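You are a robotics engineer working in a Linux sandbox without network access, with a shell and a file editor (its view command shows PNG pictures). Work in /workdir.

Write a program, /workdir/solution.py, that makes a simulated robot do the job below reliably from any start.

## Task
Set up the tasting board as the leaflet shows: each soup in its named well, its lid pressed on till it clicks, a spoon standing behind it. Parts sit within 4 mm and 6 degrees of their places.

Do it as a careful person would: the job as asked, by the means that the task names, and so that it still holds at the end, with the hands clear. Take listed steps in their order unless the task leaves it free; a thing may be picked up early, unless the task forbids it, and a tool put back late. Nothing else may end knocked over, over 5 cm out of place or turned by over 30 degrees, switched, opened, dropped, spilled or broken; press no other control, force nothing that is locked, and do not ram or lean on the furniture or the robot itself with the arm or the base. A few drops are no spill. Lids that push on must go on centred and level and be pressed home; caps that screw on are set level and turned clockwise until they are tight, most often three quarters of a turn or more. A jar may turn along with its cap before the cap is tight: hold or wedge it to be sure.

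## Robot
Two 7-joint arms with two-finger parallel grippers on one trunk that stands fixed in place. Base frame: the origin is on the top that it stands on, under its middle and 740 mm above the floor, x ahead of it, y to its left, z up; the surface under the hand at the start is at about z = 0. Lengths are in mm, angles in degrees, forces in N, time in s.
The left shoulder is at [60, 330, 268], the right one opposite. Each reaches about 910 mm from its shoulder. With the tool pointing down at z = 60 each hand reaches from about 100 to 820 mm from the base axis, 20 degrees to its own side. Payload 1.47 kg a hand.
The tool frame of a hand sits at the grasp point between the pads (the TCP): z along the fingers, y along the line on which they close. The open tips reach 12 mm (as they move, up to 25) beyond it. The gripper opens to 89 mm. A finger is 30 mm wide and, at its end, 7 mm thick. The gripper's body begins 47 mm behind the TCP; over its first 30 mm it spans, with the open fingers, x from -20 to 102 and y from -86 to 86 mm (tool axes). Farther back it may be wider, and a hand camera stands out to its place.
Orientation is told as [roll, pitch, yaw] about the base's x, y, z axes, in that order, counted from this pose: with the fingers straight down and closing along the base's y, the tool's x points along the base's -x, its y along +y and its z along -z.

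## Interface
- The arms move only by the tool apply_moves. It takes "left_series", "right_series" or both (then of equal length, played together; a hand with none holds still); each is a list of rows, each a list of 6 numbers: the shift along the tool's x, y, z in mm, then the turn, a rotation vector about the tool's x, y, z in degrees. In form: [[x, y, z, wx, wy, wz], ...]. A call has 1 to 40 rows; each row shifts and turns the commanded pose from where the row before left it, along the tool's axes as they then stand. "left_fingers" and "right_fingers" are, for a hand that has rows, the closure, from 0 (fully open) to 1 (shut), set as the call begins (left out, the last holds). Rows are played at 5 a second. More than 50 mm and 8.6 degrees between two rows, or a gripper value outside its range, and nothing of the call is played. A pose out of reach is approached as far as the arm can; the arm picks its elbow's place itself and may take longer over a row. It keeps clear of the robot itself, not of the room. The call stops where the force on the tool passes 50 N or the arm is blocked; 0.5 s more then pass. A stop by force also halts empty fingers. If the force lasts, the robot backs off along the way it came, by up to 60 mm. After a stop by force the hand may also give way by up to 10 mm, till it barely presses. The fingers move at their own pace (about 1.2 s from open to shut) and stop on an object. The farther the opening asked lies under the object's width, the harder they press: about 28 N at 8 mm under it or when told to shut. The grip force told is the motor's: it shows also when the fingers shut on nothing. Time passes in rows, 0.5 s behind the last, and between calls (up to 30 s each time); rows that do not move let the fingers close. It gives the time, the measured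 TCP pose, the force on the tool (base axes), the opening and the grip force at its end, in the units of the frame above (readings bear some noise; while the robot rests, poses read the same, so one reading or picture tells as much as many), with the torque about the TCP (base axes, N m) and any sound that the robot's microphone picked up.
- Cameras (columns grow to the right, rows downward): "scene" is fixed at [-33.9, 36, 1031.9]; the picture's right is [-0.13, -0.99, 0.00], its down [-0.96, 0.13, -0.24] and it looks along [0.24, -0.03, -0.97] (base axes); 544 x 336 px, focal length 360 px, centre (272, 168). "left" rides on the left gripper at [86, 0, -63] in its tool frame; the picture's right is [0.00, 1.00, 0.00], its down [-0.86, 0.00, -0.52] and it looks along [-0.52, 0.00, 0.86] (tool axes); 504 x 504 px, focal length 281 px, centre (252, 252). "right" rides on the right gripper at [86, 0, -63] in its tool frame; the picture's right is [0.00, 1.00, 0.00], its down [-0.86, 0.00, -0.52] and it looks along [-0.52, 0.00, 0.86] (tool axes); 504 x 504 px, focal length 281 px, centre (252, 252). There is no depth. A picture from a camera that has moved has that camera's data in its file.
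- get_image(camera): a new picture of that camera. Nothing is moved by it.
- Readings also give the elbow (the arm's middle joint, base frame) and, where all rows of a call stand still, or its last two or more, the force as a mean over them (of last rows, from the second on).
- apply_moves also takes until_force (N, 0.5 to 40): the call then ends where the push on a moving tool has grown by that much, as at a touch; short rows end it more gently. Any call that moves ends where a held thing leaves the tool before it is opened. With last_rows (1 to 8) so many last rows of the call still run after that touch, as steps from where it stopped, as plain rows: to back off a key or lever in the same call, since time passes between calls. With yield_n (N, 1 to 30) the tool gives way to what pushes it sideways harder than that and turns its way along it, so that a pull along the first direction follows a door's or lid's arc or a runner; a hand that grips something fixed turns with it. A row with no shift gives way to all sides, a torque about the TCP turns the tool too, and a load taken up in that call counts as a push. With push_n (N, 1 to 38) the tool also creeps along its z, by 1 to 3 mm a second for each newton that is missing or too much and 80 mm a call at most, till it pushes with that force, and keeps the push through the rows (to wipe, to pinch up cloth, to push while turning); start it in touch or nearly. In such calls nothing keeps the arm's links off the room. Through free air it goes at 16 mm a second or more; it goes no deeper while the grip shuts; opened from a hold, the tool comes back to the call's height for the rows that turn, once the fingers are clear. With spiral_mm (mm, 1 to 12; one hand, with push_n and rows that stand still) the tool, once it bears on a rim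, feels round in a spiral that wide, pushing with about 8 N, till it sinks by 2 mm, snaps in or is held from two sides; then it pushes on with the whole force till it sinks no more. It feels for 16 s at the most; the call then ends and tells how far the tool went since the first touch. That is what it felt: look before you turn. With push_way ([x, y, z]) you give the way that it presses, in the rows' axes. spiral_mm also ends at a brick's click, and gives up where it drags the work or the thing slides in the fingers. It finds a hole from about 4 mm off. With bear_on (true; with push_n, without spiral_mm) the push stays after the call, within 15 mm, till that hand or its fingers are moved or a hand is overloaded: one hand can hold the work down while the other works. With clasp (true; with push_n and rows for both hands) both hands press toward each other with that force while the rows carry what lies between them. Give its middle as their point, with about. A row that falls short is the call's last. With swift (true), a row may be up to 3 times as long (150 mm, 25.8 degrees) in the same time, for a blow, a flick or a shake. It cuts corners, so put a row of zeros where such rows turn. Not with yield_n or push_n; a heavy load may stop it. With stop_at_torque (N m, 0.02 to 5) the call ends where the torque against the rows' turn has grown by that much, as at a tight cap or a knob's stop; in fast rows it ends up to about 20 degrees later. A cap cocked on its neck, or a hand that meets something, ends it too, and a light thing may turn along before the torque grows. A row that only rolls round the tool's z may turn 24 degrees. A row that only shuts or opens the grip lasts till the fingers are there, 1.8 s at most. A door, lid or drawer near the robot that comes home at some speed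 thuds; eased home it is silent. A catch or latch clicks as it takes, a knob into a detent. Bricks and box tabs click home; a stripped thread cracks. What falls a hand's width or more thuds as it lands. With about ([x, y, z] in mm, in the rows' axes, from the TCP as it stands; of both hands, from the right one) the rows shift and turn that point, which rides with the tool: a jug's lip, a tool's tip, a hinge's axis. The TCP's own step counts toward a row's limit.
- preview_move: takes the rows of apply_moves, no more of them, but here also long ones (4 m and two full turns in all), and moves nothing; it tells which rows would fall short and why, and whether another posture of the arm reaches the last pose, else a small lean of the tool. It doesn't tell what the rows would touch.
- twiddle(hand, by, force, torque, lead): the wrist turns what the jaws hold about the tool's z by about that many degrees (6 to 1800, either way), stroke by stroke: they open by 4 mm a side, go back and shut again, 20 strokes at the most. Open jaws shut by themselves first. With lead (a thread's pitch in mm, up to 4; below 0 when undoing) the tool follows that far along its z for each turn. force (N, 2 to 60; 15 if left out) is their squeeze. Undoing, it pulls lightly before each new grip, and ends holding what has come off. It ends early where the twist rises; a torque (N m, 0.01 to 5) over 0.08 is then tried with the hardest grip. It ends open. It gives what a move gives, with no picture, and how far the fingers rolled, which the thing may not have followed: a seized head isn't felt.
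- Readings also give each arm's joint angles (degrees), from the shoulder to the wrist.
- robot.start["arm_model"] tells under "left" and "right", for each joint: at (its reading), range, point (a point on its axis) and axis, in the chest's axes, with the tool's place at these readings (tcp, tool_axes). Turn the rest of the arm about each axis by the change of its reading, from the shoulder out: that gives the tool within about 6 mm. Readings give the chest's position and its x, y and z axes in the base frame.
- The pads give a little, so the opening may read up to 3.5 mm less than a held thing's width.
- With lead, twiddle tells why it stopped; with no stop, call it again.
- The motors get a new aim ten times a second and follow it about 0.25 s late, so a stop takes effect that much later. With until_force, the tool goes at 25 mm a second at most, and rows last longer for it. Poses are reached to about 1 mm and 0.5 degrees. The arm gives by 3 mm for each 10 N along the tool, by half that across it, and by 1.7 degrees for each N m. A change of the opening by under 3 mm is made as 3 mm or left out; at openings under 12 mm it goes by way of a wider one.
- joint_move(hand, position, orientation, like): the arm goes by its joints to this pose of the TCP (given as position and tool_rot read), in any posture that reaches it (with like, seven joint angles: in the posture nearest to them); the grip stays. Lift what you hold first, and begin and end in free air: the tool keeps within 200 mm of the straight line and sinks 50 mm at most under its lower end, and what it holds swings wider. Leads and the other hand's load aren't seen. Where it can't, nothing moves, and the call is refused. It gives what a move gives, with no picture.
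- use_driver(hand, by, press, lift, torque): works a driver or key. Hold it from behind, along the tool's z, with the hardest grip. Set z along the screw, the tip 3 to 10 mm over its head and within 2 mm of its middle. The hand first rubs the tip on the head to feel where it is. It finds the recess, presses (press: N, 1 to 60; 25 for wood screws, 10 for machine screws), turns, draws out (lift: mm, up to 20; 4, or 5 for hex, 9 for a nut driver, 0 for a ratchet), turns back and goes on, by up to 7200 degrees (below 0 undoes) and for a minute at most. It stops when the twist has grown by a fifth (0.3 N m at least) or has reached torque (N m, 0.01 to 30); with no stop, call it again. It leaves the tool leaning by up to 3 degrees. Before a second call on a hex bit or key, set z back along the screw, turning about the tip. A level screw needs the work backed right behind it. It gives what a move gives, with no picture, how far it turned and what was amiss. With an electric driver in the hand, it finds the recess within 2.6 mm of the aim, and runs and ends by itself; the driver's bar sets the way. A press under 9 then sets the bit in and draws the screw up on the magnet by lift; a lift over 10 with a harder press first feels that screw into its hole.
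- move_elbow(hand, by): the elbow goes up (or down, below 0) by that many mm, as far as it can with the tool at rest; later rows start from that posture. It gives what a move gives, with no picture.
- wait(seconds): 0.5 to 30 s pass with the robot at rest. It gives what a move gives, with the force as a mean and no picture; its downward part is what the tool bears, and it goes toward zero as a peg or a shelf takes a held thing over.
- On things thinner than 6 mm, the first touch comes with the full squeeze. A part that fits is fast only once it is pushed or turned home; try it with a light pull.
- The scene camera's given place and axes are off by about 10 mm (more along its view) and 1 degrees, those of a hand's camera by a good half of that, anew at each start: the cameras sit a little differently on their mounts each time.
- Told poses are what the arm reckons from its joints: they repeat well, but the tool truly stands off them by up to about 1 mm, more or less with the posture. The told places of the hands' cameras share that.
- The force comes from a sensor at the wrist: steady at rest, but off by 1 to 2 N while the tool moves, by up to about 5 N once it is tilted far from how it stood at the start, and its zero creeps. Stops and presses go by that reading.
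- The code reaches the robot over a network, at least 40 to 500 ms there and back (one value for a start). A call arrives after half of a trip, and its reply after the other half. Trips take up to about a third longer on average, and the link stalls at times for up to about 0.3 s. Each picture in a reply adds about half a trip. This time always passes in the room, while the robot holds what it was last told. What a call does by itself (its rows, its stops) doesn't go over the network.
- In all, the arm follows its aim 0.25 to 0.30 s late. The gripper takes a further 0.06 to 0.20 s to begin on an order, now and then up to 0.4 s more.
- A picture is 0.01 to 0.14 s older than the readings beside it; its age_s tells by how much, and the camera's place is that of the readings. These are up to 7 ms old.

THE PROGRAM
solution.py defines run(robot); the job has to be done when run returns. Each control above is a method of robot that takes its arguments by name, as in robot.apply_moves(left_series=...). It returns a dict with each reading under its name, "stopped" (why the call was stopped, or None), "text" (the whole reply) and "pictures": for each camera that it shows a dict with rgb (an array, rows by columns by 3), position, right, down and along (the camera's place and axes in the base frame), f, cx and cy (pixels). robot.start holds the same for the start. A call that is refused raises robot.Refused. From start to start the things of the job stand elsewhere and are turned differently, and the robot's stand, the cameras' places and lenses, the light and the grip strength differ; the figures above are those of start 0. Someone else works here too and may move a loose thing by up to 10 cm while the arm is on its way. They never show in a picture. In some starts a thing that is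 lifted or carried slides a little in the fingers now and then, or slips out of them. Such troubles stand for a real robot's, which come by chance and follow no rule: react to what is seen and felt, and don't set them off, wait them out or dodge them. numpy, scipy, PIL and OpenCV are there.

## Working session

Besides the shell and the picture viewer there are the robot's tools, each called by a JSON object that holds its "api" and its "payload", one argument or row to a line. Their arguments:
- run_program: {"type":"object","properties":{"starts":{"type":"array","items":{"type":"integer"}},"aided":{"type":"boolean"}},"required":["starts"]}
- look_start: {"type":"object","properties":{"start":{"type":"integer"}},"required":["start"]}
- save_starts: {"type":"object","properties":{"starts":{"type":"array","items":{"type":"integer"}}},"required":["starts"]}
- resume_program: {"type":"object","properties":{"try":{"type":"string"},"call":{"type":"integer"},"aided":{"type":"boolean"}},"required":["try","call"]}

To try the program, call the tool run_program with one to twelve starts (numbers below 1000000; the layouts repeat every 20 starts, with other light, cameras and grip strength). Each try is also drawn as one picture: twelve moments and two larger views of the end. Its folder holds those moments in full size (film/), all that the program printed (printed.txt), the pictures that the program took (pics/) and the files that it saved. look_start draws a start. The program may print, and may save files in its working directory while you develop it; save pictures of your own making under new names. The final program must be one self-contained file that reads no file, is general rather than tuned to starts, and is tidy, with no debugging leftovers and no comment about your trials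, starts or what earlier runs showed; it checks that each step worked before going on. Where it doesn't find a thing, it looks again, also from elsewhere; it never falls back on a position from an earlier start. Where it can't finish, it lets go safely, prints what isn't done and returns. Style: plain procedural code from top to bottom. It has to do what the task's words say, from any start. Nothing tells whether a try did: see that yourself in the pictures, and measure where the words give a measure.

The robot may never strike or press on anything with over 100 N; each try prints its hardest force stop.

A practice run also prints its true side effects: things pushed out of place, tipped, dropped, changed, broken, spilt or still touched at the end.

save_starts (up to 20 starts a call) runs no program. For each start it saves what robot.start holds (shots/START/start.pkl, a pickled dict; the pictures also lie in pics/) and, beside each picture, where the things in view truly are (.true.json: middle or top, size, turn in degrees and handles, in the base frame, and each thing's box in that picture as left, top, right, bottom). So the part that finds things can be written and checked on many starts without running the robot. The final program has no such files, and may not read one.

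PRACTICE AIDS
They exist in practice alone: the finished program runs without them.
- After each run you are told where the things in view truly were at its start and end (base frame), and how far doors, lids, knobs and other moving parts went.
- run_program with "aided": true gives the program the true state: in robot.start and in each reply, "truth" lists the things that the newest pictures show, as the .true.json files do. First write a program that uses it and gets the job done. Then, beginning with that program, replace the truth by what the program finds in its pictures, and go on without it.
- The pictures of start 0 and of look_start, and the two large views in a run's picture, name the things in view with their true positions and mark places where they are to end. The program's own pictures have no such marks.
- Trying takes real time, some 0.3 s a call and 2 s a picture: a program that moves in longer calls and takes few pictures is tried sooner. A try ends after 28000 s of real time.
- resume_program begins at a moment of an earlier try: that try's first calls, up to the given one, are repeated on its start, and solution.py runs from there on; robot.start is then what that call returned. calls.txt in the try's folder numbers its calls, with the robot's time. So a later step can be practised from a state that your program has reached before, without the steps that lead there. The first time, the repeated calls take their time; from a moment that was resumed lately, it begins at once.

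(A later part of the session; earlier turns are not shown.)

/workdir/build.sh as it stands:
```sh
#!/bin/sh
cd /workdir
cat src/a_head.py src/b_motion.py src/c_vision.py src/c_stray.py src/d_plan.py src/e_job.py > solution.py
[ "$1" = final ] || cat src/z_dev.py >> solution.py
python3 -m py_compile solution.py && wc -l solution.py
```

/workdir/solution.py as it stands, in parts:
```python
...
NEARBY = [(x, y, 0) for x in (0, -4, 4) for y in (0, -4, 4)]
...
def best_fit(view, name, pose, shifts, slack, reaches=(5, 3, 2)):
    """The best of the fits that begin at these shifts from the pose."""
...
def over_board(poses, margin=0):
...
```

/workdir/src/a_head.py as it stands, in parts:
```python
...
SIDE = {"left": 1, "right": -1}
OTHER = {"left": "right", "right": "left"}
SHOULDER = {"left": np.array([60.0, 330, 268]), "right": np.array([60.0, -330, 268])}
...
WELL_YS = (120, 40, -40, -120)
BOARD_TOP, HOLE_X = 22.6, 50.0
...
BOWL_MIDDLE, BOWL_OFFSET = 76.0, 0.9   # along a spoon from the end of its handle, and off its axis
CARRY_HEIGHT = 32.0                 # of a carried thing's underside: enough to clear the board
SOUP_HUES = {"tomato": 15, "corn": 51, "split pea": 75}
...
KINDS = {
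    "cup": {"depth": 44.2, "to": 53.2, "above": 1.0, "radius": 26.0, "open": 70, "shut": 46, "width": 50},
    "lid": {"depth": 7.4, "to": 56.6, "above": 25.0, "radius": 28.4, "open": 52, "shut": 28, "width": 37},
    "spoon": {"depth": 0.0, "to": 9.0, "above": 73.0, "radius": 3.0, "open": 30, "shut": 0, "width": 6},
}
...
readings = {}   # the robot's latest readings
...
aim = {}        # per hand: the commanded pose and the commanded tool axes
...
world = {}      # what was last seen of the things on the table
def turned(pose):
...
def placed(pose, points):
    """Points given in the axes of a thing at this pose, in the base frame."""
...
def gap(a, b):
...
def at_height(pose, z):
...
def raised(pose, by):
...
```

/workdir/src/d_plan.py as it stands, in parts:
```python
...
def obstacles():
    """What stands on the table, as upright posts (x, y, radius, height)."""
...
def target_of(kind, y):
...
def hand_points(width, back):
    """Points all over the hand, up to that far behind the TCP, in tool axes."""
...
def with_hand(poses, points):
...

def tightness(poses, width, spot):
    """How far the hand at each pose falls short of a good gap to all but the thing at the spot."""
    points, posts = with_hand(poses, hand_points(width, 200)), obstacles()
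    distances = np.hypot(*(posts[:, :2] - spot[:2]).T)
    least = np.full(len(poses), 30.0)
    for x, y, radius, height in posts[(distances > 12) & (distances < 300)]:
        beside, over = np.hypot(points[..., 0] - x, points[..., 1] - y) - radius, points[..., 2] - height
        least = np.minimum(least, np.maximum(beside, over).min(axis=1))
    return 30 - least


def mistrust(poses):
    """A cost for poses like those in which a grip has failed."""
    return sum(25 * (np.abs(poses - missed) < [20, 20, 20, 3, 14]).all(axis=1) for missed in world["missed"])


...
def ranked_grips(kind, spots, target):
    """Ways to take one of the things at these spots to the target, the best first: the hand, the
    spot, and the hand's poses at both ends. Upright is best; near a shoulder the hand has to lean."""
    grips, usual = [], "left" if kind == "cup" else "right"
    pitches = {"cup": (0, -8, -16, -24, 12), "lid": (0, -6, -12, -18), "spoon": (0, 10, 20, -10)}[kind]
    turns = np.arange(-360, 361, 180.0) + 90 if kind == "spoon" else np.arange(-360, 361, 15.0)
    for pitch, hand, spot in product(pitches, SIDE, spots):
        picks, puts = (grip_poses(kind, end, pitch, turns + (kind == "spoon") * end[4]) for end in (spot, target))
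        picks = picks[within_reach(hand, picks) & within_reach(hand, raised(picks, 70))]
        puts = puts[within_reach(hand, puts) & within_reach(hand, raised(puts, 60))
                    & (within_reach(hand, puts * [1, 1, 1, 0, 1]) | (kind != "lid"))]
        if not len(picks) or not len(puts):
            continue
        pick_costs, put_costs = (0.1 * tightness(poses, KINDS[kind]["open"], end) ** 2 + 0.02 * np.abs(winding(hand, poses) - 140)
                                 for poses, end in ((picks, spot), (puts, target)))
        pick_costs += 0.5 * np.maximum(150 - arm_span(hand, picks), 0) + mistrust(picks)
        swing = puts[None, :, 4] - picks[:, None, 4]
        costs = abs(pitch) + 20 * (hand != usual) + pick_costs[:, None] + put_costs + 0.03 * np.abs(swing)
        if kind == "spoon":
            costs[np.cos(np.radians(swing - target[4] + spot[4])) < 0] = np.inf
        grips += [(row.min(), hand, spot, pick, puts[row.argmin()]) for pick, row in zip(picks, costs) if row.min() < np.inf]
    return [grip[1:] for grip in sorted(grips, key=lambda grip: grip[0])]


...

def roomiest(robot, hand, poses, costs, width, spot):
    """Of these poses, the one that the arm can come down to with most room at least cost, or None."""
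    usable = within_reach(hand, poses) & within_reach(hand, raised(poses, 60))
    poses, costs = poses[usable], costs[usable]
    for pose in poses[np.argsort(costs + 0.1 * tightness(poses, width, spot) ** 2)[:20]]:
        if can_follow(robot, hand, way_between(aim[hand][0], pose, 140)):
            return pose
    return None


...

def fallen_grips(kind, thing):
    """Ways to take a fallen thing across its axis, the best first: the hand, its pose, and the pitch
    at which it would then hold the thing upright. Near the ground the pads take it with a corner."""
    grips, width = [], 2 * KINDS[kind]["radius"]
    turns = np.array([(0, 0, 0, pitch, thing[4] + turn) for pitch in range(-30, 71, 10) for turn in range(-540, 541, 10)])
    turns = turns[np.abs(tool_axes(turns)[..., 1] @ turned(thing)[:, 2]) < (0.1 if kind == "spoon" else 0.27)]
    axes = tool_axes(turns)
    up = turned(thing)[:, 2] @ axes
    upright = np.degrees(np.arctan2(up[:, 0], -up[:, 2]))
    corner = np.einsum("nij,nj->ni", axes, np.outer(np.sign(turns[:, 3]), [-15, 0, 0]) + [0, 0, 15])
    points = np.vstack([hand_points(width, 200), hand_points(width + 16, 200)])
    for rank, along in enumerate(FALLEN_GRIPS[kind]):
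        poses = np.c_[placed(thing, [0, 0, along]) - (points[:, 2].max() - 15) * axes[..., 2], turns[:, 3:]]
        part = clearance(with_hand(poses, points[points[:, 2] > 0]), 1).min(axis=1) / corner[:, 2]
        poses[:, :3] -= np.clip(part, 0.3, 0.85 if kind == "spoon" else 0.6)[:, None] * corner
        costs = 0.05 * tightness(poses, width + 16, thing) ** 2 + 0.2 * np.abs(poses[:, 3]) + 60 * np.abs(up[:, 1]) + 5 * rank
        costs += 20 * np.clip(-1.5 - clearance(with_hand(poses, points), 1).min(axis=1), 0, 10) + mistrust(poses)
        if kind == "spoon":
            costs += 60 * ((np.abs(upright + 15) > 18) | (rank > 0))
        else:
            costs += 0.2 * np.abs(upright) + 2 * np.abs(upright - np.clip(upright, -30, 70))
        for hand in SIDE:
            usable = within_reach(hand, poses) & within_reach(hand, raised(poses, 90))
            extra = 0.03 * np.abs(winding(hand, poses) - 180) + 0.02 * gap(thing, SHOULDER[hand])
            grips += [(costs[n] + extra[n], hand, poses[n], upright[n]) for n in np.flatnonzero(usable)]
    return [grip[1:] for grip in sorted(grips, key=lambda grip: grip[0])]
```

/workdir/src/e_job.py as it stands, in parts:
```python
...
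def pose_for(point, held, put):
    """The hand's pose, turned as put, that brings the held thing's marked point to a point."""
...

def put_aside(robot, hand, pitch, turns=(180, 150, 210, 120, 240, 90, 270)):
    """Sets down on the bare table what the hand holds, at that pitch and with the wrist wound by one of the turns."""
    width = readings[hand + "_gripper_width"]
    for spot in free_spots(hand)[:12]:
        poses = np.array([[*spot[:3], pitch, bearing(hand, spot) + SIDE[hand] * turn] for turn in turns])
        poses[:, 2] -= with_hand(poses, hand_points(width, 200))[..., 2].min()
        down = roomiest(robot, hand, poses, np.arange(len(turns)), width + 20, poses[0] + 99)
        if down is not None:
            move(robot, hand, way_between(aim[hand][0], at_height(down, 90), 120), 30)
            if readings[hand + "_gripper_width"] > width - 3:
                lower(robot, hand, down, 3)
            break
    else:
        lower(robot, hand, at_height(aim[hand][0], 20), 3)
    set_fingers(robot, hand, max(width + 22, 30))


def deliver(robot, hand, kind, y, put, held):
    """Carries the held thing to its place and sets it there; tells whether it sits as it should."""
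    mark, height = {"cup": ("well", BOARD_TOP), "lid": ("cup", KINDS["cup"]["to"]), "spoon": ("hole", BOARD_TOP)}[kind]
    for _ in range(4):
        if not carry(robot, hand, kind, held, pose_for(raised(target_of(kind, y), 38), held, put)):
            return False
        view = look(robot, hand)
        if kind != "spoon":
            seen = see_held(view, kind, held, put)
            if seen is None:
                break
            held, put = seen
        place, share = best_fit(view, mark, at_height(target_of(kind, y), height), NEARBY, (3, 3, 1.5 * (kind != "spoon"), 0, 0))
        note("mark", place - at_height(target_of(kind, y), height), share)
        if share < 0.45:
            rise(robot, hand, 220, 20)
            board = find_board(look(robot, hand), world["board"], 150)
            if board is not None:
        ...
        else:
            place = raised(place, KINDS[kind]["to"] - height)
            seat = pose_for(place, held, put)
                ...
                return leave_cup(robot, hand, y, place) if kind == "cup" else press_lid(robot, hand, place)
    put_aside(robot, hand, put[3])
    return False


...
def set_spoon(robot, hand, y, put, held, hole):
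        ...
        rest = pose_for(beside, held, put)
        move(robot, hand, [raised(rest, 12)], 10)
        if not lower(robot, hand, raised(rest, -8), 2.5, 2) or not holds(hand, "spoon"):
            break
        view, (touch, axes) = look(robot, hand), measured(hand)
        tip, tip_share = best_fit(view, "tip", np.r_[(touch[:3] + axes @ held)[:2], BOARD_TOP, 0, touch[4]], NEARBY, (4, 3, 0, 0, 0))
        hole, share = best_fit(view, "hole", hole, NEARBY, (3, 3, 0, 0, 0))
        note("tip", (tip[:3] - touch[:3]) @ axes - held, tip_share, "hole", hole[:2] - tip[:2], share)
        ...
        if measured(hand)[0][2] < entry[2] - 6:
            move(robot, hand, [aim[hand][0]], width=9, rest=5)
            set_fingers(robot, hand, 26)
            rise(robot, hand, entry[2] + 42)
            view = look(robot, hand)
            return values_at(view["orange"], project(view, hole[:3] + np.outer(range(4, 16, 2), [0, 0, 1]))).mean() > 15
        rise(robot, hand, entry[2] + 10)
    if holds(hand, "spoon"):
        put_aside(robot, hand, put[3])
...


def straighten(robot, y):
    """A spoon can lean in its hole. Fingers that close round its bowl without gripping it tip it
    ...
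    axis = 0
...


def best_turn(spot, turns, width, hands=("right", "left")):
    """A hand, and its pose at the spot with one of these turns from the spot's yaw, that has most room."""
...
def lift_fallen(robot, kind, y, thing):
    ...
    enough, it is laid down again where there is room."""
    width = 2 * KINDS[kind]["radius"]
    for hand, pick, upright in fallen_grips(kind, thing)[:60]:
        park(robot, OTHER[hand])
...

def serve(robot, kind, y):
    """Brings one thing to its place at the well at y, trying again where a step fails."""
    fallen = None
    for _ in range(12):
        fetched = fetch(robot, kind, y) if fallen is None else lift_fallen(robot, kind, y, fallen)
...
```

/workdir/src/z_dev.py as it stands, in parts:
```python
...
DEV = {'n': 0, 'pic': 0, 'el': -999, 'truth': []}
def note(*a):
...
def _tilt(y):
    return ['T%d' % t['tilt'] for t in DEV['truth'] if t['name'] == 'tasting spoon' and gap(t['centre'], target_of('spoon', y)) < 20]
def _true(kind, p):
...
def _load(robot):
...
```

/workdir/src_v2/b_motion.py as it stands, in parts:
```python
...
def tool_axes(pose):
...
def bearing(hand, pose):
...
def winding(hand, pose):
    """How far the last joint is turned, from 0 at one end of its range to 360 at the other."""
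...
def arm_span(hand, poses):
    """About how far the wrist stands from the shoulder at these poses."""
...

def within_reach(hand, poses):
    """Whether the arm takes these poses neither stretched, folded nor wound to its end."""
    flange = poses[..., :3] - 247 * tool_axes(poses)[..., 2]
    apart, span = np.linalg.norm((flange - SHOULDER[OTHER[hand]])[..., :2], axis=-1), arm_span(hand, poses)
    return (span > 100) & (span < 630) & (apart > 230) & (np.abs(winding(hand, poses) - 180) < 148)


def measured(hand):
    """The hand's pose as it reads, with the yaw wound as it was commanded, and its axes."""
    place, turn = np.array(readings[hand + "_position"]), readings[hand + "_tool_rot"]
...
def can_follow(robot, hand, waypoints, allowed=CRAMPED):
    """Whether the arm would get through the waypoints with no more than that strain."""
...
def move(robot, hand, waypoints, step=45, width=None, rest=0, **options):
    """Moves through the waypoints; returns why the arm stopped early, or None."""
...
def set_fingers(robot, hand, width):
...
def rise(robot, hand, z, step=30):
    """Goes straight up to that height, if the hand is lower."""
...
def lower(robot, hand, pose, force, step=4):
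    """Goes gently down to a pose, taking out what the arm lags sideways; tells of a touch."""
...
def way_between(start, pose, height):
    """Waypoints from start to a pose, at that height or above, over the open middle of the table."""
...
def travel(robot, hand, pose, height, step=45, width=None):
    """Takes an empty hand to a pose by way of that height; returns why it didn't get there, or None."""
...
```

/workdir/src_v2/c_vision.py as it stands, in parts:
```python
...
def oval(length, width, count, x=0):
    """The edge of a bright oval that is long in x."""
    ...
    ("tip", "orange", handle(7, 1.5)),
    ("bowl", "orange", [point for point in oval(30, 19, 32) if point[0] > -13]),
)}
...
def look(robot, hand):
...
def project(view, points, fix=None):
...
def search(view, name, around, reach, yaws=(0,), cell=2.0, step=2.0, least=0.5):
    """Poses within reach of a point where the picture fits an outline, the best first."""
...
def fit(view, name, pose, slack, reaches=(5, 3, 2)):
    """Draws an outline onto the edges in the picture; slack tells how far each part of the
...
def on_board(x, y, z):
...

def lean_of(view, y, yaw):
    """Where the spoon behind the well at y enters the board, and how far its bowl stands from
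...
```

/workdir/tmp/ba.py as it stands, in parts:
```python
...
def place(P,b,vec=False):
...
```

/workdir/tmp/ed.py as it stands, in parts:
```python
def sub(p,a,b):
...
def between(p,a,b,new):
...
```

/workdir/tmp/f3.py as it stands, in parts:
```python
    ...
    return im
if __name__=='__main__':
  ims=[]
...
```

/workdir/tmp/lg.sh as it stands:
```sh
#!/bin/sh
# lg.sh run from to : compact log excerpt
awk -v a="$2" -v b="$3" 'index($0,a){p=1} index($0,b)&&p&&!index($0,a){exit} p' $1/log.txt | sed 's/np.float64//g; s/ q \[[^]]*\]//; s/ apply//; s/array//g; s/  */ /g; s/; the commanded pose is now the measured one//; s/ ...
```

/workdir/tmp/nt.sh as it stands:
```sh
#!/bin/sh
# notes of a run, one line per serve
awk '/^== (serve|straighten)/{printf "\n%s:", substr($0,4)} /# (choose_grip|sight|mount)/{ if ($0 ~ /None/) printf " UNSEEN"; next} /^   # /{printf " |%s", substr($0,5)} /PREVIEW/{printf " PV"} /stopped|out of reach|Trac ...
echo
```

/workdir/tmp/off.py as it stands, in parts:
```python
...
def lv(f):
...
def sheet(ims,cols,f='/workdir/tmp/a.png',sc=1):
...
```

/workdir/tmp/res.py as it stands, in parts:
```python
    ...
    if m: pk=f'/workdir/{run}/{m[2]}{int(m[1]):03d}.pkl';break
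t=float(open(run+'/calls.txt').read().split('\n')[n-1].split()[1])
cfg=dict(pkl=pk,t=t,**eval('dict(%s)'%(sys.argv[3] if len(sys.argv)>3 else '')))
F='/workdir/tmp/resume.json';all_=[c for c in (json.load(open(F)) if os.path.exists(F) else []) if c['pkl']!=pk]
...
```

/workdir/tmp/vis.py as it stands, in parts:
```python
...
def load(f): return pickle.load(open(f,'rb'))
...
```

```bash
cd /workdir && cat runs/01[56]*/log.txt | grep -A9 "^== set_spoon" | grep "# tip" | sed 's/[][]/ /g' | awk '{x+=$3;y+=$4;z+=$5;xx+=$3*$3;n++} END{print n,x/n,sqrt(xx/n-x*x/n/n),y/n,z/n}'; cat runs/01[56]*/log.txt | awk '/^== set_spoon/{s=1;k=0} /^== (serve|straighten|put)/{if(s)printf "%d ",k; s=0} /# seat/{if(s)k++}'; echo; sh tmp/lg.sh runs/016_start15 "== set_spoon" "== serve" 170 | head -14
```

```text
47 -1.86596 0.502875 -0.0574468 0.0914894
1 1 1 1 1 1 1 2 2 1 1 1 1 1 1 2 1 1 1 1 1 1 2 1 1 1 1 1 1 1 1 1 1 1 1 1 1 1 1 1 1 1 1 1 1 1 1 
== set_spoon right 120
217 r [409.6, 64.4, 107.1] [-0.4, -0.2, -90.2] F [0.4, 0.1, 0.4] w 6.0 t 327.8 
218 r {'until_force': 2.5} [409.1, 64.4, 97.3] [-0.4, -0.2, -90.2] F [0.2, 0.1, 0.3] w 6.0 t 329.0 
219 r {'until_force': 2.5} [409.1, 63.7, 95.4] [-0.4, -0.1, -90.2] F [0.3, 0.1, 0.8] w 6.0 t 330.3 ['TOUCH']
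220 r PIC spoon d[-0.1, -1.7, -26.4] z[23.0, 114.0] yaw-90.0 tilt1
 # tip [-1.5 -0.3 -0.1] 1.0 hole [9.4 2. ] 1.0
221 r [419.7, 66.3, 99.1] [-0.4, -0.2, -90.2] F [0.1, 0.1, 0.2] w 6.0 t 332.1 
222 r {'until_force': 2.5} [417.9, 65.7, 96.6] [-0.4, -0.1, -90.2] F [0.3, 0.1, 0.3] w 6.0 t 333.0 
223 r {'until_force': 2.5} [418.0, 65.2, 87.1] [-0.4, -0.2, -90.2] F [0.1, -0.1, 0.3] w 6.0 t 334.1 
224 r {'until_force': 2.5} [418.0, 65.7, 81.4] [-0.3, -0.1, -90.2] F [0.7, 0.1, 0.7] w 6.0 t 335.8 ['TOUCH']
 # seat [ 0. 0.1 -14. -0.1 -0.1]
225 r {'right': 0.9} [418.1, 65.7, 81.4] [-0.3, -0.1, -90.2] F [0.2, 0.1, 0.4] w 8.1 t 337.7 
226 r {'right': 0.71} [418.0, 65.7, 81.4] [-0.3, -0.1, -90.2] F [0.2, 0.1, 0.3] w 26.1 t 338.9 
227 r [418.3, 65.8, 137.4] [-0.3, -0.1, -90.2] F [0.2, 0.1, 0.2] w 26.1 t 340.4 
```

```bash
cd /workdir && grep -n -B3 "arm is stretched" runs/026_start15/log.txt | cut -c1-230 | head -8; python3 - <<'E'
import sys;sys.path.insert(0,'tmp')
from ed import *
F='b_motion.py'
between(F,'def within_reach(','def measured(','''def within_reach(hand, poses):
    """Whether the arm takes these poses neither stretched, folded nor wound to its end."""
    flange, span = poses[..., :3] - 247 * tool_axes(poses)[..., 2], arm_span(hand, poses)
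    own, other = (np.linalg.norm((flange - SHOULDER[arm])[..., :2], axis=-1) for arm in (hand, OTHER[hand]))
    clear = (other > 230) & ((own > 205) | (flange[..., 2] > 230))
    return clear & (span > 100) & (span < 630) & (np.abs(winding(hand, poses) - 180) < 148)


''')
F='d_plan.py'
between(F,'def tightness(','def mistrust(','''def tightness(poses, width, spot=None):
    """A cost for how near the hand at each pose comes to all but the thing at the spot."""
    points, posts = with_hand(poses, hand_points(width, 200)), obstacles()
    if spot is not None:
        distances = np.hypot(*(posts[:, :2] - spot[:2]).T)
        posts = posts[(distances > 12) & (distances < 300)]
    least = np.full(len(poses), 30.0)
    for x, y, radius, height in posts:
        beside, over = np.hypot(points[..., 0] - x, points[..., 1] - y) - radius, points[..., 2] - height
        least = np.minimum(least, np.maximum(beside, over).min(axis=1))
    return 0.1 * (30 - least) ** 2


''')
sub(F,'0.1 * tightness(poses, KINDS[kind]["open"], end) ** 2','tightness(poses, KINDS[kind]["open"], end)')
sub(F,'0.05 * tightness(poses, width + 16, thing) ** 2','0.5 * tightness(poses, width + 16, thing)')
between(F,'def roomiest(','def fallen_grips(','''def roomiest(robot, hand, poses, costs, width, spot=None):
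    """Of these poses, the one that the arm can come down to with most room at least cost, or None."""
    usable = np.flatnonzero(within_reach(hand, poses) & within_reach(hand, raised(poses, 60)))
    usable = usable[np.argsort(costs[usable])[:200]]
    for number in usable[np.argsort(costs[usable] + tightness(poses[usable], width, spot))[:30]]:
        if can_follow(robot, hand, way_between(aim[hand][0], poses[number], 140)):
            return poses[number]
    return None


def free_places(hand, pitch):
    """Poses at that pitch with the hand down on the bare table in front, and what each costs."""
    spots = np.array([(x, world["middle"][1] + y, 0, pitch, 0) for x in range(170, 460, 35) for y in range(-420, 421, 40)], float)
    spots[:, 2] -= with_hand(spots[:1], hand_points(0, 200))[..., 2].min()
    posts = obstacles()
    room = (np.linalg.norm(spots[:, None, :2] - posts[:, :2], axis=2) - posts[:, 2]).min(axis=1) * ~over_board(spots)
    best = np.argsort(-room)[:max(10, (room > 60).sum())]
    poses = np.array([np.r_[spot[:4], bearing(hand, spot) + SIDE[hand] * turn] for spot in spots[best] for turn in range(60, 301, 30)])
    way, out = (np.linalg.norm(poses[:, :2] - place[:2], axis=1) for place in (aim[hand][0], SHOULDER[hand]))
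    costs = 0.05 * way + 0.3 * np.maximum(300 - out, 0) + 0.05 * np.abs(winding(hand, poses) - 180)
    return poses, costs + np.repeat(np.maximum(100 - room[best], 0), 9)


def nearer_hand(spot):
    return "left" if spot[1] > 0 else "right"


''')
sub(F,'def fallen_grips(kind, thing):','def fallen_grips(kind, thing, target):')
sub(F,'''        if kind == "spoon":
            costs += 60 * ((np.abs(upright + 15) > 18) | (rank > 0))
        else:
            costs += 0.2 * np.abs(upright) + 2 * np.abs(upright - np.clip(upright, -30, 70))
''','''        if kind != "spoon":
            costs += 0.2 * np.abs(upright) + 2 * np.abs(upright - np.clip(upright, -30, 70))
''')
sub(F,'''            grips += [(costs[n] + extra[n], hand, poses[n], upright[n]) for n in np.flatnonzero(usable)]''','''            direct = (kind == "spoon" and rank == 0 and hand == nearer_hand(target)) & (np.abs(upright) < 33)
            grips += [(costs[n] + extra[n] - 60 * direct[n], hand, poses[n], upright[n], direct[n]) for n in np.flatnonzero(usable)]''')
sub(F,'''the hand, its pose, and the pitch
    at which it would then hold the thing upright. Near the ground the pads take it with a corner."""''','''the hand, its pose, the pitch
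    at which it would then hold the thing upright, and whether it could go straight on to the target.
    Near the ground the pads take the thing with a corner."""''')
F='e_job.py'
between(F,'def put_aside(','def deliver(','''def put_aside(robot, hand, poses, costs):
    """Sets what the hand holds down on the table, in the best of these poses."""
    width = readings[hand + "_gripper_width"]
    down = roomiest(robot, hand, poses, costs, width + 20)
    if down is None:
        down = at_height(aim[hand][0], poses[0, 2])
    else:
        move(robot, hand, way_between(aim[hand][0], at_height(down, 90), 120), 30)
    if readings[hand + "_gripper_width"] > width - 3:
        lower(robot, hand, down, 3)
    set_fingers(robot, hand, max(width + 22, 30))


''')
s=open('src/'+F).read().replace('put_aside(robot, hand, put[3])','put_aside(robot, hand, *free_places(hand, put[3]))');open('src/'+F,'w').write(s)
sub(F,'0.1 * tightness(poses, width, spot) ** 2','tightness(poses, width, spot)')
sub(F,'''    width = 2 * KINDS[kind]["radius"]
    for hand, pick, upright in fallen_grips(kind, thing)[:60]:''','''    width, target = 2 * KINDS[kind]["radius"], target_of(kind, y)
    for hand, pick, upright, direct in fallen_grips(kind, thing, target)[:60]:''')
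between(F,'''    if kind != "spoon":
        put_aside(robot, hand, np.clip''','def serve(','''    if direct:
        held, turns = (thing[:3] - grip[:3]) @ axes * [1, 0, 1], np.arange(-360, 361, 10)
        puts = np.array([pose_for(target, held, [0, 0, 0, upright, target[4] + turn]) for turn in turns])
        put = roomiest(robot, hand, puts, np.abs((turns + 90) % 180 - 90), 26, target)
        if put is not None:
            move(robot, hand, [np.r_[aim[hand][0][:2], 140, upright, pick[4]]], 20)
            return hand, put, held
    if kind == "spoon":
        poses, costs = free_places(hand, upright - 90 * np.sign(upright))
        taker, takes = nearer_hand(target), poses * [1, 1, 0, 0, 1] + [0, 0, 22, 70, 180 * (upright > 0)]
        takes[:, 4] -= SIDE[taker] * 360 * (winding(taker, takes) // 360)
        unfit = ~within_reach(taker, takes) | (np.linalg.norm(poses[:, :2] - pick[:2], axis=1) < 40)
        put_aside(robot, hand, poses, costs + 2 * tightness(takes, 22) + 0.2 * np.abs(winding(taker, takes) - 180) + 500 * unfit)
    else:
        put_aside(robot, hand, *free_places(hand, np.clip(upright, -30, 70)))
    return hand, None, None


''')
sub(F,'''        tip, tip_share = best_fit(view, "tip", np.r_[(touch[:3] + axes @ held)[:2], BOARD_TOP, 0, touch[4]], NEARBY, (4, 3, 0, 0, 0))
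''','''        tip = np.r_[(touch[:3] + axes @ held)[:2], BOARD_TOP + TIP_ROUNDING[2], 0, touch[4]]
        tip, tip_share = best_fit(view, "tip", tip, NEARBY, (4, 3, 0, 0, 0))
        tip = placed(tip, -TIP_ROUNDING)
''')
sub('a_head.py','CARRY_HEIGHT =','TIP_ROUNDING = np.array([1.0, 0, 1.4])   # from that end to where its rounded outline shows\nCARRY_HEIGHT =')
E
./build.sh && cat tmp/x3.py >> solution.py; sed -i 's/for _ in range(12):/for _ in range(7):/' solution.py
```

```text
1128-951 l PIC spoon d[-13.7, 16.9, -71.1] z[9.0, 100.0] yaw-149.0 tilt8
1129-== serve spoon -120
1130-== fetch spoon -120
1131:952 l apply  [424.5, -118.3, 241.0] [0.0, -23.5, 129.6] F [0.6, -0.7, -0.1] w 26.1 q [50, 62, 4, 18, -3, 124, 1] t 1985.6 ['left hand out of reach, approached as far as the arm can: row 5 (row 5: the arm is stretched; short b
1369 solution.py
```

{"api": "resume_program", "payload": {
  "try": "016_start15",
  "call": 204,
  "aided": true
}}

```text
start 15: the program ran to its end; ended at 868 s after 336 calls; force stops 0; side effects: none; picture: runs/027_start15/film.png
truly, at the start (base frame, mm): tomato soup sample middle [207.0, 201.0, 23.0], turned 150.0 degrees; split pea soup sample middle [391.0, 155.0, 23.0], turned 166.0 degrees; corn soup sample middle [382.0, 270.0, 23.0], turned -105.0 degrees; black bean soup sample middle [176.0, -48.0, 23.0], turned 65.0 degrees; tasting spoon middle [459.0, -330.0, 52.0], turned -93.0 degrees; tasting spoon middle [457.0, -374.0, 52.0], turned -93.0 degrees; tasting spoon middle [455.0, -418.0, 52.0], turned -93.0 degrees; tasting spoon middle [453.0, -462.0, 52.0], turned -93.0 degrees; dome lid middle [184.0, -271.0, 9.0], turned 69.0 degrees; dome lid middle [270.0, -270.0, 9.0], turned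 94.0 degrees; dome lid middle [353.0, -302.0, 9.0], turned 92.0 degrees; dome lid middle [315.0, -429.0, 9.0], turned 111.0 degrees; spoon block middle [456.0, -396.0, 11.0], turned -93.0 degrees; leaflet middle [619.0, -55.0, 133.0], turned -94.0 degrees; spoon carton middle [677.0, -478.0, 58.0], turned -89.0 degrees; spoon carton middle [677.0, -418.0, 58.0], turned -91.0 degrees
truly, at the end (base frame, mm): tomato soup sample middle [361.0, 64.0, 32.0], turned 150.0 degrees; split pea soup sample middle [361.0, -16.0, 32.0], turned 166.0 degrees; corn soup sample middle [360.0, -96.0, 32.0], turned -105.0 degrees; black bean soup sample middle [360.0, -176.0, 32.0], turned 63.0 degrees; tasting spoon middle [411.0, 63.0, 55.0], turned -90.0 degrees; tasting spoon middle [407.0, -21.0, 54.0], turned -135.0 degrees; tasting spoon middle [409.0, -176.0, 55.0], turned -90.0 degrees; tasting spoon middle [406.0, -101.0, 54.0], turned 135.0 degrees; dome lid middle [360.0, -176.0, 57.0], turned 114.0 degrees; dome lid middle [360.0, -96.0, 57.0], turned 138.0 degrees; dome lid middle [361.0, -16.0, 57.0], turned 77.0 degrees; dome lid middle [361.0, 64.0, 57.0], turned 110.0 degrees; tasting board middle [361.0, -56.0, 12.0], turned -90.0 degrees; leaflet middle [619.0, -55.0, 133.0], turned -94.0 degrees; spoon block middle [456.0, -396.0, 11.0], turned -93.0 degrees; spoon carton middle [683.0, -358.0, 58.0], turned -88.0 degrees
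elbow 352 done 12
```

```bash
cd /workdir && cat > tmp/nt2.sh <<'E'
#!/bin/sh
sh /workdir/tmp/nt.sh $1 5000 | sed 's/| located [^|]*| located/| loc/g; s/| mark [^|]*//g; s/(\[/[/g; s/\])/]/g; s/\. / /g; s/\.\]/]/g' | cut -c1-${2:-900}
E
sh tmp/nt2.sh runs/027_start15
```

```text
 | {'pkl': '/workdir/runs/016_start15/r207.pkl', 't': 307.7, 'kind': 'spoon', 'seed': 7} 307.7
serve spoon 120: | LET GO | tip [-1.8 1 11 ] 0.9 hole [0.8 1.5] 0.8 | seat [0.3 0.6 -0.6 -0.3 -0.5] | tip [2.5 0.4 12.3] 0.95 hole [0.6 -1.7] 0.85 | seat [0.9 0 -4.9 0 -0.5] | tip [-0.6 -2.5 1.2] 1.0 hole [5.1 1.6] 1.0 | seat [0.6 0.5 -14 -0.1 -0.5]
serve spoon 40: | LET GO | loc [462.6 22.3 12.7 77.5 154.7] 0.98 | TRUE [([1.4, -1.3, 1.3], 75)] | fallen grip left [482.7 12.8 28.6 20 154.7] -57.46 | loc [441.9 309.9 2.1 91.8 -120.4] 1.0 | TRUE [([0.1, 0.1, 0.9], 90)] | fallen grip right [436.7 301 24.7 60 -120.4] -31.83 !!505.6 ['right hand out of reach, approached as far as the arm can: row 10 (row 10: the arm is stretched; short | tip [0.3 0.8 1.1] 0.8 hole [9.3 -0.2] 1.0 | seat [0.3 -0 -14.2 -0.1 -0 ]
serve spoon -40: | LET GO | loc [419.5 -76.2 26.5 89.1 120.2] 1.06 | TRUE [([0.5, -1.8, -0.5], 90)] | fallen grip right [427.6 -90.1 48.1 60 -59.8] 149.09 | loc [310.1 -458.9 2.7 90.1 89.9] 1.01 | TRUE [([-0.1, -2.1, 0.3], 90)] PV PV | fallen grip right [310.1 -461.9 25 0 -270.1] -90.12 | loc [203.4 84.9 3.5 89.7 -109.6] 0.99 | TRUE [([1.6, -1.9, -0.5], 90)] | fallen grip right [200 75.3 25.5 60 -109.6] -29.66 | tip [-0.1 -2.2 0.2] 0.95 hole [10.2 -2.6] 1.0 | seat [0.4 0.8 0.1 0.2 -0.2] | tip [0.2 -0.5 0.2] 0.9 hole [8.8 -1.2] 1.0 | seat [0.1 0.9 -14 0.1 -0.2]
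serve spoon -120: | LET GO | tip [0.9 0.3 10.5] 1.0 hole [0.5 -2.1] 0.8 | seat [0.8 0.7 -0.1 0.3 -0.1] | tip [0.5 -0.1 5.7] 1.0 hole [0.5 -2 ] 0.95 | seat [0.4 1 -5.9 0.5 0 ] | tip [-1.9 -0.9 8.2] 1.0 hole [1.9 0.1] 0.85 | seat [-0 0.2 -13.8 0.4 0 ]
straighten 120: | lean [-8 3.1] [-11 5.7] ['T9'] | lean [-8.5 2.5] [-10.1 1.8] ['T7'] | lean [-8.4 2.7] [-1.1 7.6] ['T7'] | lean [-8.5 1.2] [-0.1 0.3] ['T0'] | STRAIGHT 120 True
straighten 40: | lean None None ['T8'] | STRAIGHT 40 False
straighten -40: | lean None None ['T9'] | STRAIGHT -40 False
straighten -120: | lean [-8.7 2.1] [0.7 -0.4] ['T0'] | STRAIGHT -120 True
```

```bash
cd /workdir && sh tmp/lg.sh runs/027_start15 "LET GO" "== serve spoon 40" 135 | grep -v "^ #" | sed 's/\[-*0\.[0-9], -*0\.[0-9], -9[0-9.]*\]//; s/{.until_force.: 2.5}/uf/' | head -30; grep -B4 "arm is stretched" runs/027_start15/log.txt | cut -c1-200
```

```text
13 r PIC spoon d[-1.3, -2.1, -51.3] z[22.0, 114.0] yaw-91.0 tilt1
== set_spoon right 120
14 r [412.5, 64.5, 109.1]  F [5.2, -0.2, 1.8] w 3.9 t 330.7 
15 r uf [412.2, 64.4, 106.4]  F [3.2, 0.2, 0.3] w 3.9 t 332.0 ['TOUCH']
16 r PIC spoon d[1.8, -1.4, -51.4] z[9.0, 101.0] yaw-91.0 tilt3
17 r [414.9, 66.4, 109.0]  F [-0.5, -1.8, 0.4] w 3.6 t 333.6 
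18 r uf [414.4, 66.4, 108.4]  F [0.6, -1.9, 0.7] w 3.6 t 334.5 
19 r uf [414.3, 66.9, 105.8]  F [0.2, -0.4, 0.5] w 3.6 t 335.6 ['TOUCH']
20 r [414.3, 66.6, 116.7]  F [0.3, 0.2, 0.1] w 3.6 t 336.4 
21 r [410.2, 66.7, 119.2]  F [2.5, -0.2, 1.6] w 3.6 t 337.3 
22 r uf [409.9, 66.5, 118.7]  F [1.6, -0.1, 0.8] w 3.6 t 338.5 ['TOUCH']
23 r PIC spoon d[0.1, -2.5, -50.7] z[22.0, 113.0] yaw-91.0 tilt1
24 r [412.2, 65.2, 121.9]  F [0.1, 0.1, 0.1] w 3.6 t 339.9 
25 r uf [410.9, 64.8, 119.7]  F [0.2, 0.2, 0.3] w 3.6 t 340.8 
26 r uf [411.4, 64.7, 113.8]  F [0.7, 0.6, -0.1] w 3.6 t 342.1 ['TOUCH']
27 r [411.4, 64.5, 128.7]  F [0.1, 0.1, 0.2] w 3.6 t 342.9 
28 r [408.8, 64.0, 130.6]  F [0.2, 0.1, 0.2] w 3.6 t 343.8 
29 r uf [407.5, 63.5, 120.3]  F [0.2, 0.1, 0.2] w 3.6 t 345.1 
30 r uf [407.8, 63.7, 119.9]  F [-0.1, 0.1, 0.8] w 3.6 t 346.3 ['TOUCH']
31 r PIC spoon d[-0.8, -2.7, -50.9] z[23.0, 114.0] yaw-91.0 tilt0
32 r [414.4, 65.8, 124.0]  F [0.0, 0.2, 0.3] w 3.6 t 347.9 
33 r uf [412.9, 65.0, 121.8]  F [0.1, 0.0, 0.3] w 3.6 t 348.8 
34 r uf [413.1, 65.1, 111.9]  F [0.1, 0.0, 0.3] w 3.6 t 349.9 
35 r uf [413.3, 65.7, 105.9]  F [0.2, 0.1, 1.0] w 3.6 t 351.8 ['TOUCH']
36 r {'right': 0.9} [413.3, 65.7, 105.9]  F [0.2, 0.3, 0.4] w 8.1 t 353.6 
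37 r {'right': 0.71} [413.2, 65.7, 105.8]  F [0.1, 0.3, 0.4] w 26.1 t 354.9 
38 r [413.3, 65.8, 162.1]  F [0.3, 0.1, 0.1] w 26.1 t 356.4 
39 r PIC spoon d[-4.3, 0.2, -107.1] z[8.0, 101.0] yaw-91.0 tilt5
111 r apply  [437.8, 300.8, 26.1] [0.0, 59.9, -120.5] F [-0.4, 0.1, 0.4] w 22.8 q [82, 56, -26, 85, 164, 18, -143] t 497.4 
112 r apply {'right_fingers': 1.0} [437.8, 300.8, 26.2] [0.0, 59.9, -120.5] F [-0.4, 0.2, 0.4] w 6.0 q [82, 56, -26, 85, 164, 18, -143] t 498.9 
113 r apply  [441.4, 312.3, 46.3] [0.0, 59.9, -120.5] F [-0.7, 0.3, -0.2] w 6.0 q [80, 56, -25, 81, 161, 15, -141] t 500.5 
114 r apply  [440.3, 311.9, 84.6] [0.0, 59.9, -120.5] F [-0.4, 0.2, 0.3] w 6.0 q [80, 51, -24, 82, 156, 12, -139] t 502.2 
116 r apply  [439.9, 310.8, 116.6] [0.2, 6.3, -120.3] F [0.2, -0.1, -0.2] w 6.0 q [66, 76, -44, 20, 44, 83, -7] t 505.6 ['right hand out of reach, approached as far as the arm can: row 10 (row 10: the
```

```bash
cd /workdir && grep -h "# held" runs/01[2-6]*/log.txt | sed 's/[][]/ /g' | awk '{k=$3; z=$6; if (k=="cup" && (z>3.2||z<-2.5||$7>4||$7<-4)) print; if (k=="lid" && (z>4.5||z<-1||$7>4||$7<-4)) print}' | sed 's/  */ /g' | tr '\n' ';'; echo; grep -h -c "# held" runs/01[2-6]*/log.txt | paste -sd+ | bc; cat runs/01[2-6]*/log.txt | grep "# tip" | sed 's/[][]/ /g' | awk '$5>1.2||$5<-1.2{printf "%s ", $5}'; echo; grep -l "left the tool" runs/0[01]*/log.txt | while read f; do awk -v f=$f '/^== /{t=$0} /left the tool/ && t !~ /press_lid/{print f, t, $4,$5,$6}' $f; done | cut -c6-110
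```

```text
 # held lid 1.1 -1. 2.2 4.1 0.78; # held lid -0.3 0.8 1.7 -4.87 0.78;
-3.3 -1.9 -1.4 1.5 1.6 -3.8 -1.9 -1.3 1.6 
011_start4/log.txt == fetch cup 120 [431.5, 213.2, 124.6]
011_start4/log.txt == set_lid right 120 [417.0, 163.1, 68.0]
011_start4/log.txt == set_lid right 40 [416.9, 83.3, 94.7]
012_start0/log.txt == set_lid right 120 [318.7, 111.3, 104.2]
012_start0/log.txt == set_lid right -40 [317.8, -48.6, 88.1]
012_start1/log.txt == set_lid right 120 [418.2, 112.2, 106.6]
012_start1/log.txt == fetch lid 40 [417.3, 22.5, 144.7]
012_start1/log.txt == set_lid right -40 [419.9, -48.6, 108.2]
012_start2/log.txt == set_lid right -40 [367.8, 0.9, 93.1]
012_start2/log.txt == set_lid right -120 [367.7, -80.8, 97.9]
012_start3/log.txt == set_lid right 40 [319.0, 32.1, 109.5]
012_start5/log.txt == set_lid right 40 [366.4, 83.5, 105.8]
012_start6/log.txt == set_lid right 120 [418.5, 212.2, 103.4]
012_start6/log.txt == set_lid right 40 [418.0, 132.8, 100.2]
012_start6/log.txt == set_lid right -40 [418.1, 53.3, 80.3]
012_start7/log.txt == set_lid right 40 [417.1, 32.4, 106.8]
012_start7/log.txt == set_lid right -120 [416.6, -128.6, 100.6]
013_start2/log.txt == fetch spoon -120 [417.2, -84.9, 189.8]
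014_start3/log.txt == set_lid right 120 [318.1, 113.2, 78.5]
014_start3/log.txt == set_lid right 40 {'push_n': 20} [317.4,
014_start3/log.txt == set_lid right -40 [317.6, -47.2, 78.6]
015_start10/log.txt == set_lid right 120 [365.1, 114.0, 96.4]
015_start10/log.txt == set_lid right 40 [367.4, 33.5, 93.1]
015_start10/log.txt == set_lid right -40 [366.9, -46.5, 89.8]
015_start13/log.txt == deliver left lid 120 [292.4, 32.9, 65.6]
015_start13/log.txt == set_lid left 120 [415.9, 312.4, 85.1]
015_start13/log.txt == deliver right lid -40 [312.5, 66.6, 64.7]
015_start13/log.txt == deliver right lid -40 [401.2, 138.5, 98.5]
015_start17/log.txt == set_lid right 120 [367.7, 110.9, 93.2]
015_start3/log.txt == set_lid right 40 [316.4, 32.1, 88.3]
015_start6/log.txt == set_lid right 120 [418.0, 212.5, 94.6]
015_start9/log.txt == set_lid right 120 [419.3, 210.2, 97.9]
015_start9/log.txt == set_lid right 40 [418.1, 130.8, 96.7]
015_start9/log.txt == set_lid right -40 [418.2, 51.0, 99.7]
015_start9/log.txt == set_lid right -120 [419.1, -29.5, 98.8]
016_start13/log.txt == deliver left cup -120 [362.6, 486.5, 290.0]
016_start13/log.txt == deliver left spoon 120 [470.0, 279.6, 102.9]bash: bc: command not found
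```

```bash
cd /workdir && python3 - <<'E'
import sys;sys.path.insert(0,'tmp')
from ed import *
F='c_vision.py'
sub(F,'''    ("bowl", "orange", [point for point in oval(30, 19, 32) if point[0] > -13]),''','''    ("bowl", "orange", oval(19, 6, 32)),''')
s=open('src/'+F).read();i=s.index('def lean_of(')
s=s[:i]+'''def stance_of(view, y):
    """From right above the spoon behind the well at y: the place of its hole, and the pose of its
    bowl, whose yaw is that of the board if the bowl faces the cup. None if no spoon stands there."""
    lid, share = best_fit(view, "lid", on_board(0, y, KINDS["lid"]["to"]), 2 * np.array(NEARBY), (3, 3, 2, 0, 0))
    hole = raised(target_of("spoon", y), BOWL_MIDDLE)
    if share > 0.6:
        hole[:2] = placed(lid, [HOLE_X, 0, 0])[:2]
    for bowl, _ in search(view, "bowl", hole, 18, hole[4] + np.arange(0, 180, 6.0), 0.5, 1.5)[:1]:
        bowl, share = fit(view, "bowl", bowl, (2, 2, 0, 0, 10), (4, 3, 2))
        note("bowl", bowl[:2] - hole[:2], bowl[4] - 90 - hole[4], share, hole[:2] - target_of("spoon", y)[:2], _tilt(y))
        if share > 0.4:
            return hole, bowl - [0, 0, 0, 0, 90]
    return None


'''
open('src/'+F,'w').write(s)
F='e_job.py'
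between(F,'def straighten(','def best_turn(','''def release_spoon(robot, hand):
    """Opens in two steps, so that the pads don't flick the spoon."""
    move(robot, hand, [aim[hand][0]], width=9, rest=5)
    set_fingers(robot, hand, 26)


def straighten(robot, y):
    """A spoon can lean or stand turned in its hole. The hand turns it by its bowl, and tips it back
    upright with fingers that close round the bowl without gripping. Tells whether it stands straight."""
    top = raised(target_of("spoon", y), BOWL_MIDDLE + 10)
    hand, across = best_turn(top, (90, 270), 36)
    axis = 0
    for count in range(10):
        travel(robot, hand, np.r_[placed(across, [80, 0, 0])[:2], 150, 0, across[4]], 150, width=36)
        seen = stance_of(look(robot, hand), y)
        if seen is None:
            return False
        hole, bowl = seen
        lean, twist = ((bowl[:3] - hole[:3]) @ turned(hole))[:2], bowl[4] - hole[4]
        if np.hypot(*lean) < 4.3 and abs(twist) < 4 or count == 9:
            return np.hypot(*lean) < 6 and abs(twist) < 6
        if abs(twist) >= 4 and (count < 6 or abs(twist) > 6):
            grip = np.r_[hole[:2], top[2] - 10, 0, across[4] + twist]
            travel(robot, hand, raised(grip, 46), 150, width=36)
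            lower(robot, hand, grip, 3)
            set_fingers(robot, hand, 0)
            move(robot, hand, [aim[hand][0] - [0, 0, 0, 0, twist]], rest=2)
            release_spoon(robot, hand)
        else:
            axis = 1 - axis if min(abs(lean)) > 2 else np.argmax(abs(lean))
            turn, wide, narrow = (best_turn(top, (0, 180), 46, [hand])[1], 46, 21) if axis else (across, 36, 7)
            around = np.r_[hole[:2] - 0.25 * lean[axis] * turned(hole)[:2, axis], turn[2:]]
            travel(robot, hand, raised(around, 36), 150, width=wide)
            lower(robot, hand, around, 3)
            set_fingers(robot, hand, narrow + 8)
            move(robot, hand, [aim[hand][0]], width=narrow, rest=5)
            set_fingers(robot, hand, wide)
        rise(robot, hand, 150)


''')
sub(F,'''            move(robot, hand, [aim[hand][0]], width=9, rest=5)
            set_fingers(robot, hand, 26)
''','''            release_spoon(robot, hand)
''')
sub(F,'''        move(robot, hand, [raised(rest, 12)], 10)
''','''        move(robot, hand, [raised(rest, 22)], 10)
''')
sub(F,"        rise(robot, hand, entry[2] + 10)\n","        rise(robot, hand, entry[2] + 22)\n")
sub('z_dev.py',"['T%d' % t['tilt'] for","['T%d Y%d' % (t['tilt'], t['yaw'] + 90) + str((np.array(t['centre'][:2]) - [b['centre'][:2] for b in DEV['truth'] if b['name'] == 'tasting board'][0] - [50, y]).tolist()) for")
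E
cat > tmp/x4.py <<'E'


def _exp(robot):
    _load(robot)
    world['done'] = list(product(KINDS, WELL_YS))
    for y in WELL_YS: note('STRAIGHT', y, straighten(robot, y))
_run = _exp
E
python3 tmp/res.py runs/027_start15 "== straighten 120" "kind='spoon'"; head -3 runs/027_start15/calls.txt; wc -l runs/027_start15/calls.txt; grep -n -B1 "== straighten 120" runs/027_start15/log.txt | cut -c1-100;  grep -B2 "== straighten 120" runs/027_start15/log.txt | grep -o " t [0-9.]*"
```

```text
027_start15 301 {'pkl': '/workdir/runs/027_start15/r303.pkl', 't': 465.7, 'kind': 'spoon'}
1 1.6 s apply_moves
2 4.3 s joint_move
3 13.0 s apply_moves
540 runs/027_start15/calls.txt
375-301 r PIC spoon d[-0.2, -2.4, -105.6] z[9.0, 100.0] yaw-90.0 tilt0
376:== straighten 120
 t 811.9
```

```bash
cd /workdir && python3 - <<'E'
s=open('tmp/res.py').read()
s=s.replace("t=float(open(run+'/calls.txt').read().split('\\n')[n-1].split()[1])","C=open(run+'/calls.txt').read().strip().split('\\n')\nlast=max(int(m[1]) for m in (re.match(r'(\\d+) ([lr]) (\\w+)',l) for l in L) if m)\nn+=len(C)-last\nt=float(C[n-1].split()[1])")
open('tmp/res.py','w').write(s)
E
python3 tmp/res.py runs/027_start15 "== straighten 120" "kind='spoon'"; ./build.sh && cat tmp/x4.py >> solution.py
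```

```text
027_start15 505 {'pkl': '/workdir/runs/027_start15/r303.pkl', 't': 812.0, 'kind': 'spoon'}
1382 solution.py
```

{"api": "resume_program", "payload": {
  "try": "027_start15",
  "call": 505,
  "aided": true
}}

```text
start 15: the program ran to its end; ended at 933 s after 74 calls; force stops 0; side effects: none; picture: runs/028_start15/film.png
truly, at the start (base frame, mm): tomato soup sample middle [207.0, 201.0, 23.0], turned 150.0 degrees; split pea soup sample middle [391.0, 155.0, 23.0], turned 166.0 degrees; corn soup sample middle [382.0, 270.0, 23.0], turned -105.0 degrees; black bean soup sample middle [176.0, -48.0, 23.0], turned 65.0 degrees; tasting spoon middle [459.0, -330.0, 52.0], turned -93.0 degrees; tasting spoon middle [457.0, -374.0, 52.0], turned -93.0 degrees; tasting spoon middle [455.0, -418.0, 52.0], turned -93.0 degrees; tasting spoon middle [453.0, -462.0, 52.0], turned -93.0 degrees; dome lid middle [184.0, -271.0, 9.0], turned 69.0 degrees; dome lid middle [270.0, -270.0, 9.0], turned 94.0 degrees; dome lid middle [353.0, -302.0, 9.0], turned 92.0 degrees; dome lid middle [315.0, -429.0, 9.0], turned 111.0 degrees; spoon block middle [456.0, -396.0, 11.0], turned -93.0 degrees; leaflet middle [619.0, -55.0, 133.0], turned -94.0 degrees; spoon carton middle [677.0, -478.0, 58.0], turned -89.0 degrees; spoon carton middle [677.0, -418.0, 58.0], turned -91.0 degrees
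truly, at the end (base frame, mm): tomato soup sample middle [361.0, 64.0, 32.0], turned 150.0 degrees; split pea soup sample middle [361.0, -16.0, 32.0], turned 166.0 degrees; corn soup sample middle [360.0, -96.0, 32.0], turned -105.0 degrees; black bean soup sample middle [360.0, -176.0, 32.0], turned 63.0 degrees; tasting spoon middle [412.0, 64.0, 55.0], turned -93.0 degrees; tasting spoon middle [409.0, -176.0, 55.0], turned -90.0 degrees; tasting spoon middle [409.0, -95.0, 55.0], turned 90.0 degrees; dome lid middle [360.0, -176.0, 57.0], turned 114.0 degrees; dome lid middle [360.0, -96.0, 57.0], turned 138.0 degrees; dome lid middle [361.0, -16.0, 57.0], turned 77.0 degrees; dome lid middle [361.0, 64.0, 57.0], turned 110.0 degrees; spoon block middle [456.0, -396.0, 11.0], turned -93.0 degrees; tasting board middle [361.0, -56.0, 12.0], turned -90.0 degrees; leaflet middle [619.0, -55.0, 133.0], turned -94.0 degrees; spoon carton middle [683.0, -358.0, 58.0], turned -88.0 degrees; spoon carton middle [677.0, -418.0, 58.0], turned -91.0 degrees
elbow 333 done 12
```

```bash
cd /workdir && sh tmp/nt2.sh runs/028_start15; tail -5 runs/028_start15/log.txt | cut -c1-200
```

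```text
 | {'pkl': '/workdir/runs/027_start15/r303.pkl', 't': 812.0, 'kind': 'spoon'} 812.0
straighten 120: | bowl [-11.2 5.7] 2.04 0.56 [-7.8 3.2] ['T9 Y-3[-5.0, 3.0]'] | bowl [-11.3 1.6] -3.06 0.53 [-8 2.9] ['T7 Y-2[-5.0, 0.0]'] | bowl [1.1 6.7] 1.34 0.47 [-7.9 2.8] ['T7 Y-3[1.0, 4.0]'] | bowl [1.4 0.1] 5.03 0.25 [-7.7 2.8] ['T2 Y-3[1.0, 0.0]'] | STRAIGHT 120 False
straighten 40: | bowl [-4.6 -6.5] -38.58 0.44 [-8.2 2.5] ['T8 Y-45[-4.0, -5.0]'] | bowl [-0.3 -6.4] -13.73 0.38 [-8.1 2.7] ['T7 Y-8[-1.0, -5.0]'] | STRAIGHT 40 False
straighten -40: | bowl [-7.3 -8.2] 42.05 0.5 [-8.4 2.8] ['T9 Y225[-5.0, -5.0]'] | bowl [0.8 -6.7] -0.48 0.47 [-8.5 2.8] ['T5 Y183[-1.0, -4.0]'] | bowl [9.2 3.2] 4.54 0.81 [-8.4 2.8] ['T7 Y184[3.0, 1.0]'] | bowl [1.1 2.4] 3.89 0.56 [-8.5 2.7] ['T3 Y180[-2.0, 1.0]'] | STRAIGHT -40 True
straighten -120: | bowl [-1.1 1.9] -6.45 0.25 [-8.6 2.4] ['T0 Y0[-2.0, 0.0]'] | STRAIGHT -120 False

73 r apply {'right_fingers': 0.59} [418.4, -259.0, 151.1] [-0.2, 0.0, -90.1] F [0.1, 0.3, 0.0] w 36.0 q [35, -15, -23, 145, -8, 50, -73] t 932.5 
74 r PIC 
   # bowl [-1.1  1.9] -6.45 0.25 [-8.6  2.4] ['T0 Y0[-2.0, 0.0]']
   # STRAIGHT -120 False
   # mount {'left': array([ 0.9,  5.8, -2.3, -0.3,  0.3, -0.1]), 'right': array([-2. ,  3.4, -2.1,  0.1,  0.1,  0.7])} elbow-by 332.96 {'middle': array([367.4, -56. ]), 'cups': {}, 'lids': [], 'block'
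```

```bash
cd /workdir && cat > tmp/g4.py <<'E'
from off import *
def note(*a):pass
def _tilt(y):return 0
def tops(pat):
    for f in sorted(glob.glob(pat+'/*.pkl'),key=lambda f:(f.split('/')[-2],int(f.split('/')[-1][1:-4]))):
        d=pickle.load(open(f,'rb'))
        if d['tag'] and d['tag'][0]=='straighten':
            v=lv(f);y=d['tag'][1];c=on_board(HOLE_X,y,0)
            T=[t for t in v['truth'] if t['name']=='tasting spoon' and gap(t['centre'],c)<25]
            if T: yield f,v,y,T[0]
def patch(v,c,layer='rgb',n=40,cell=.2):
    t=np.arange(-n/2,n/2,cell);g=np.stack(np.meshgrid(t,t,[0],indexing='ij'),-1)[:,:,0]+np.r_[c[:2],85]
    return cv2.remap(v[layer],project(v,g).astype(np.float32),None,cv2.INTER_CUBIC)
if __name__=='__main__':
    ims=[]
    for f,v,y,t in list(tops('/workdir/runs/028_*'))[:12]:
        im=np.ascontiguousarray(np.clip(patch(v,t['centre'])*1.3,0,255).astype(np.uint8)[...,::-1]);cv2.putText(im,'T%d Y%d'%(t['tilt'],t['yaw']+90),(3,14),0,.5,(0,255,255),1);ims.append(im)
    sheet(ims,6)
E
python3 tmp/g4.py
```

```text
(no output)
```

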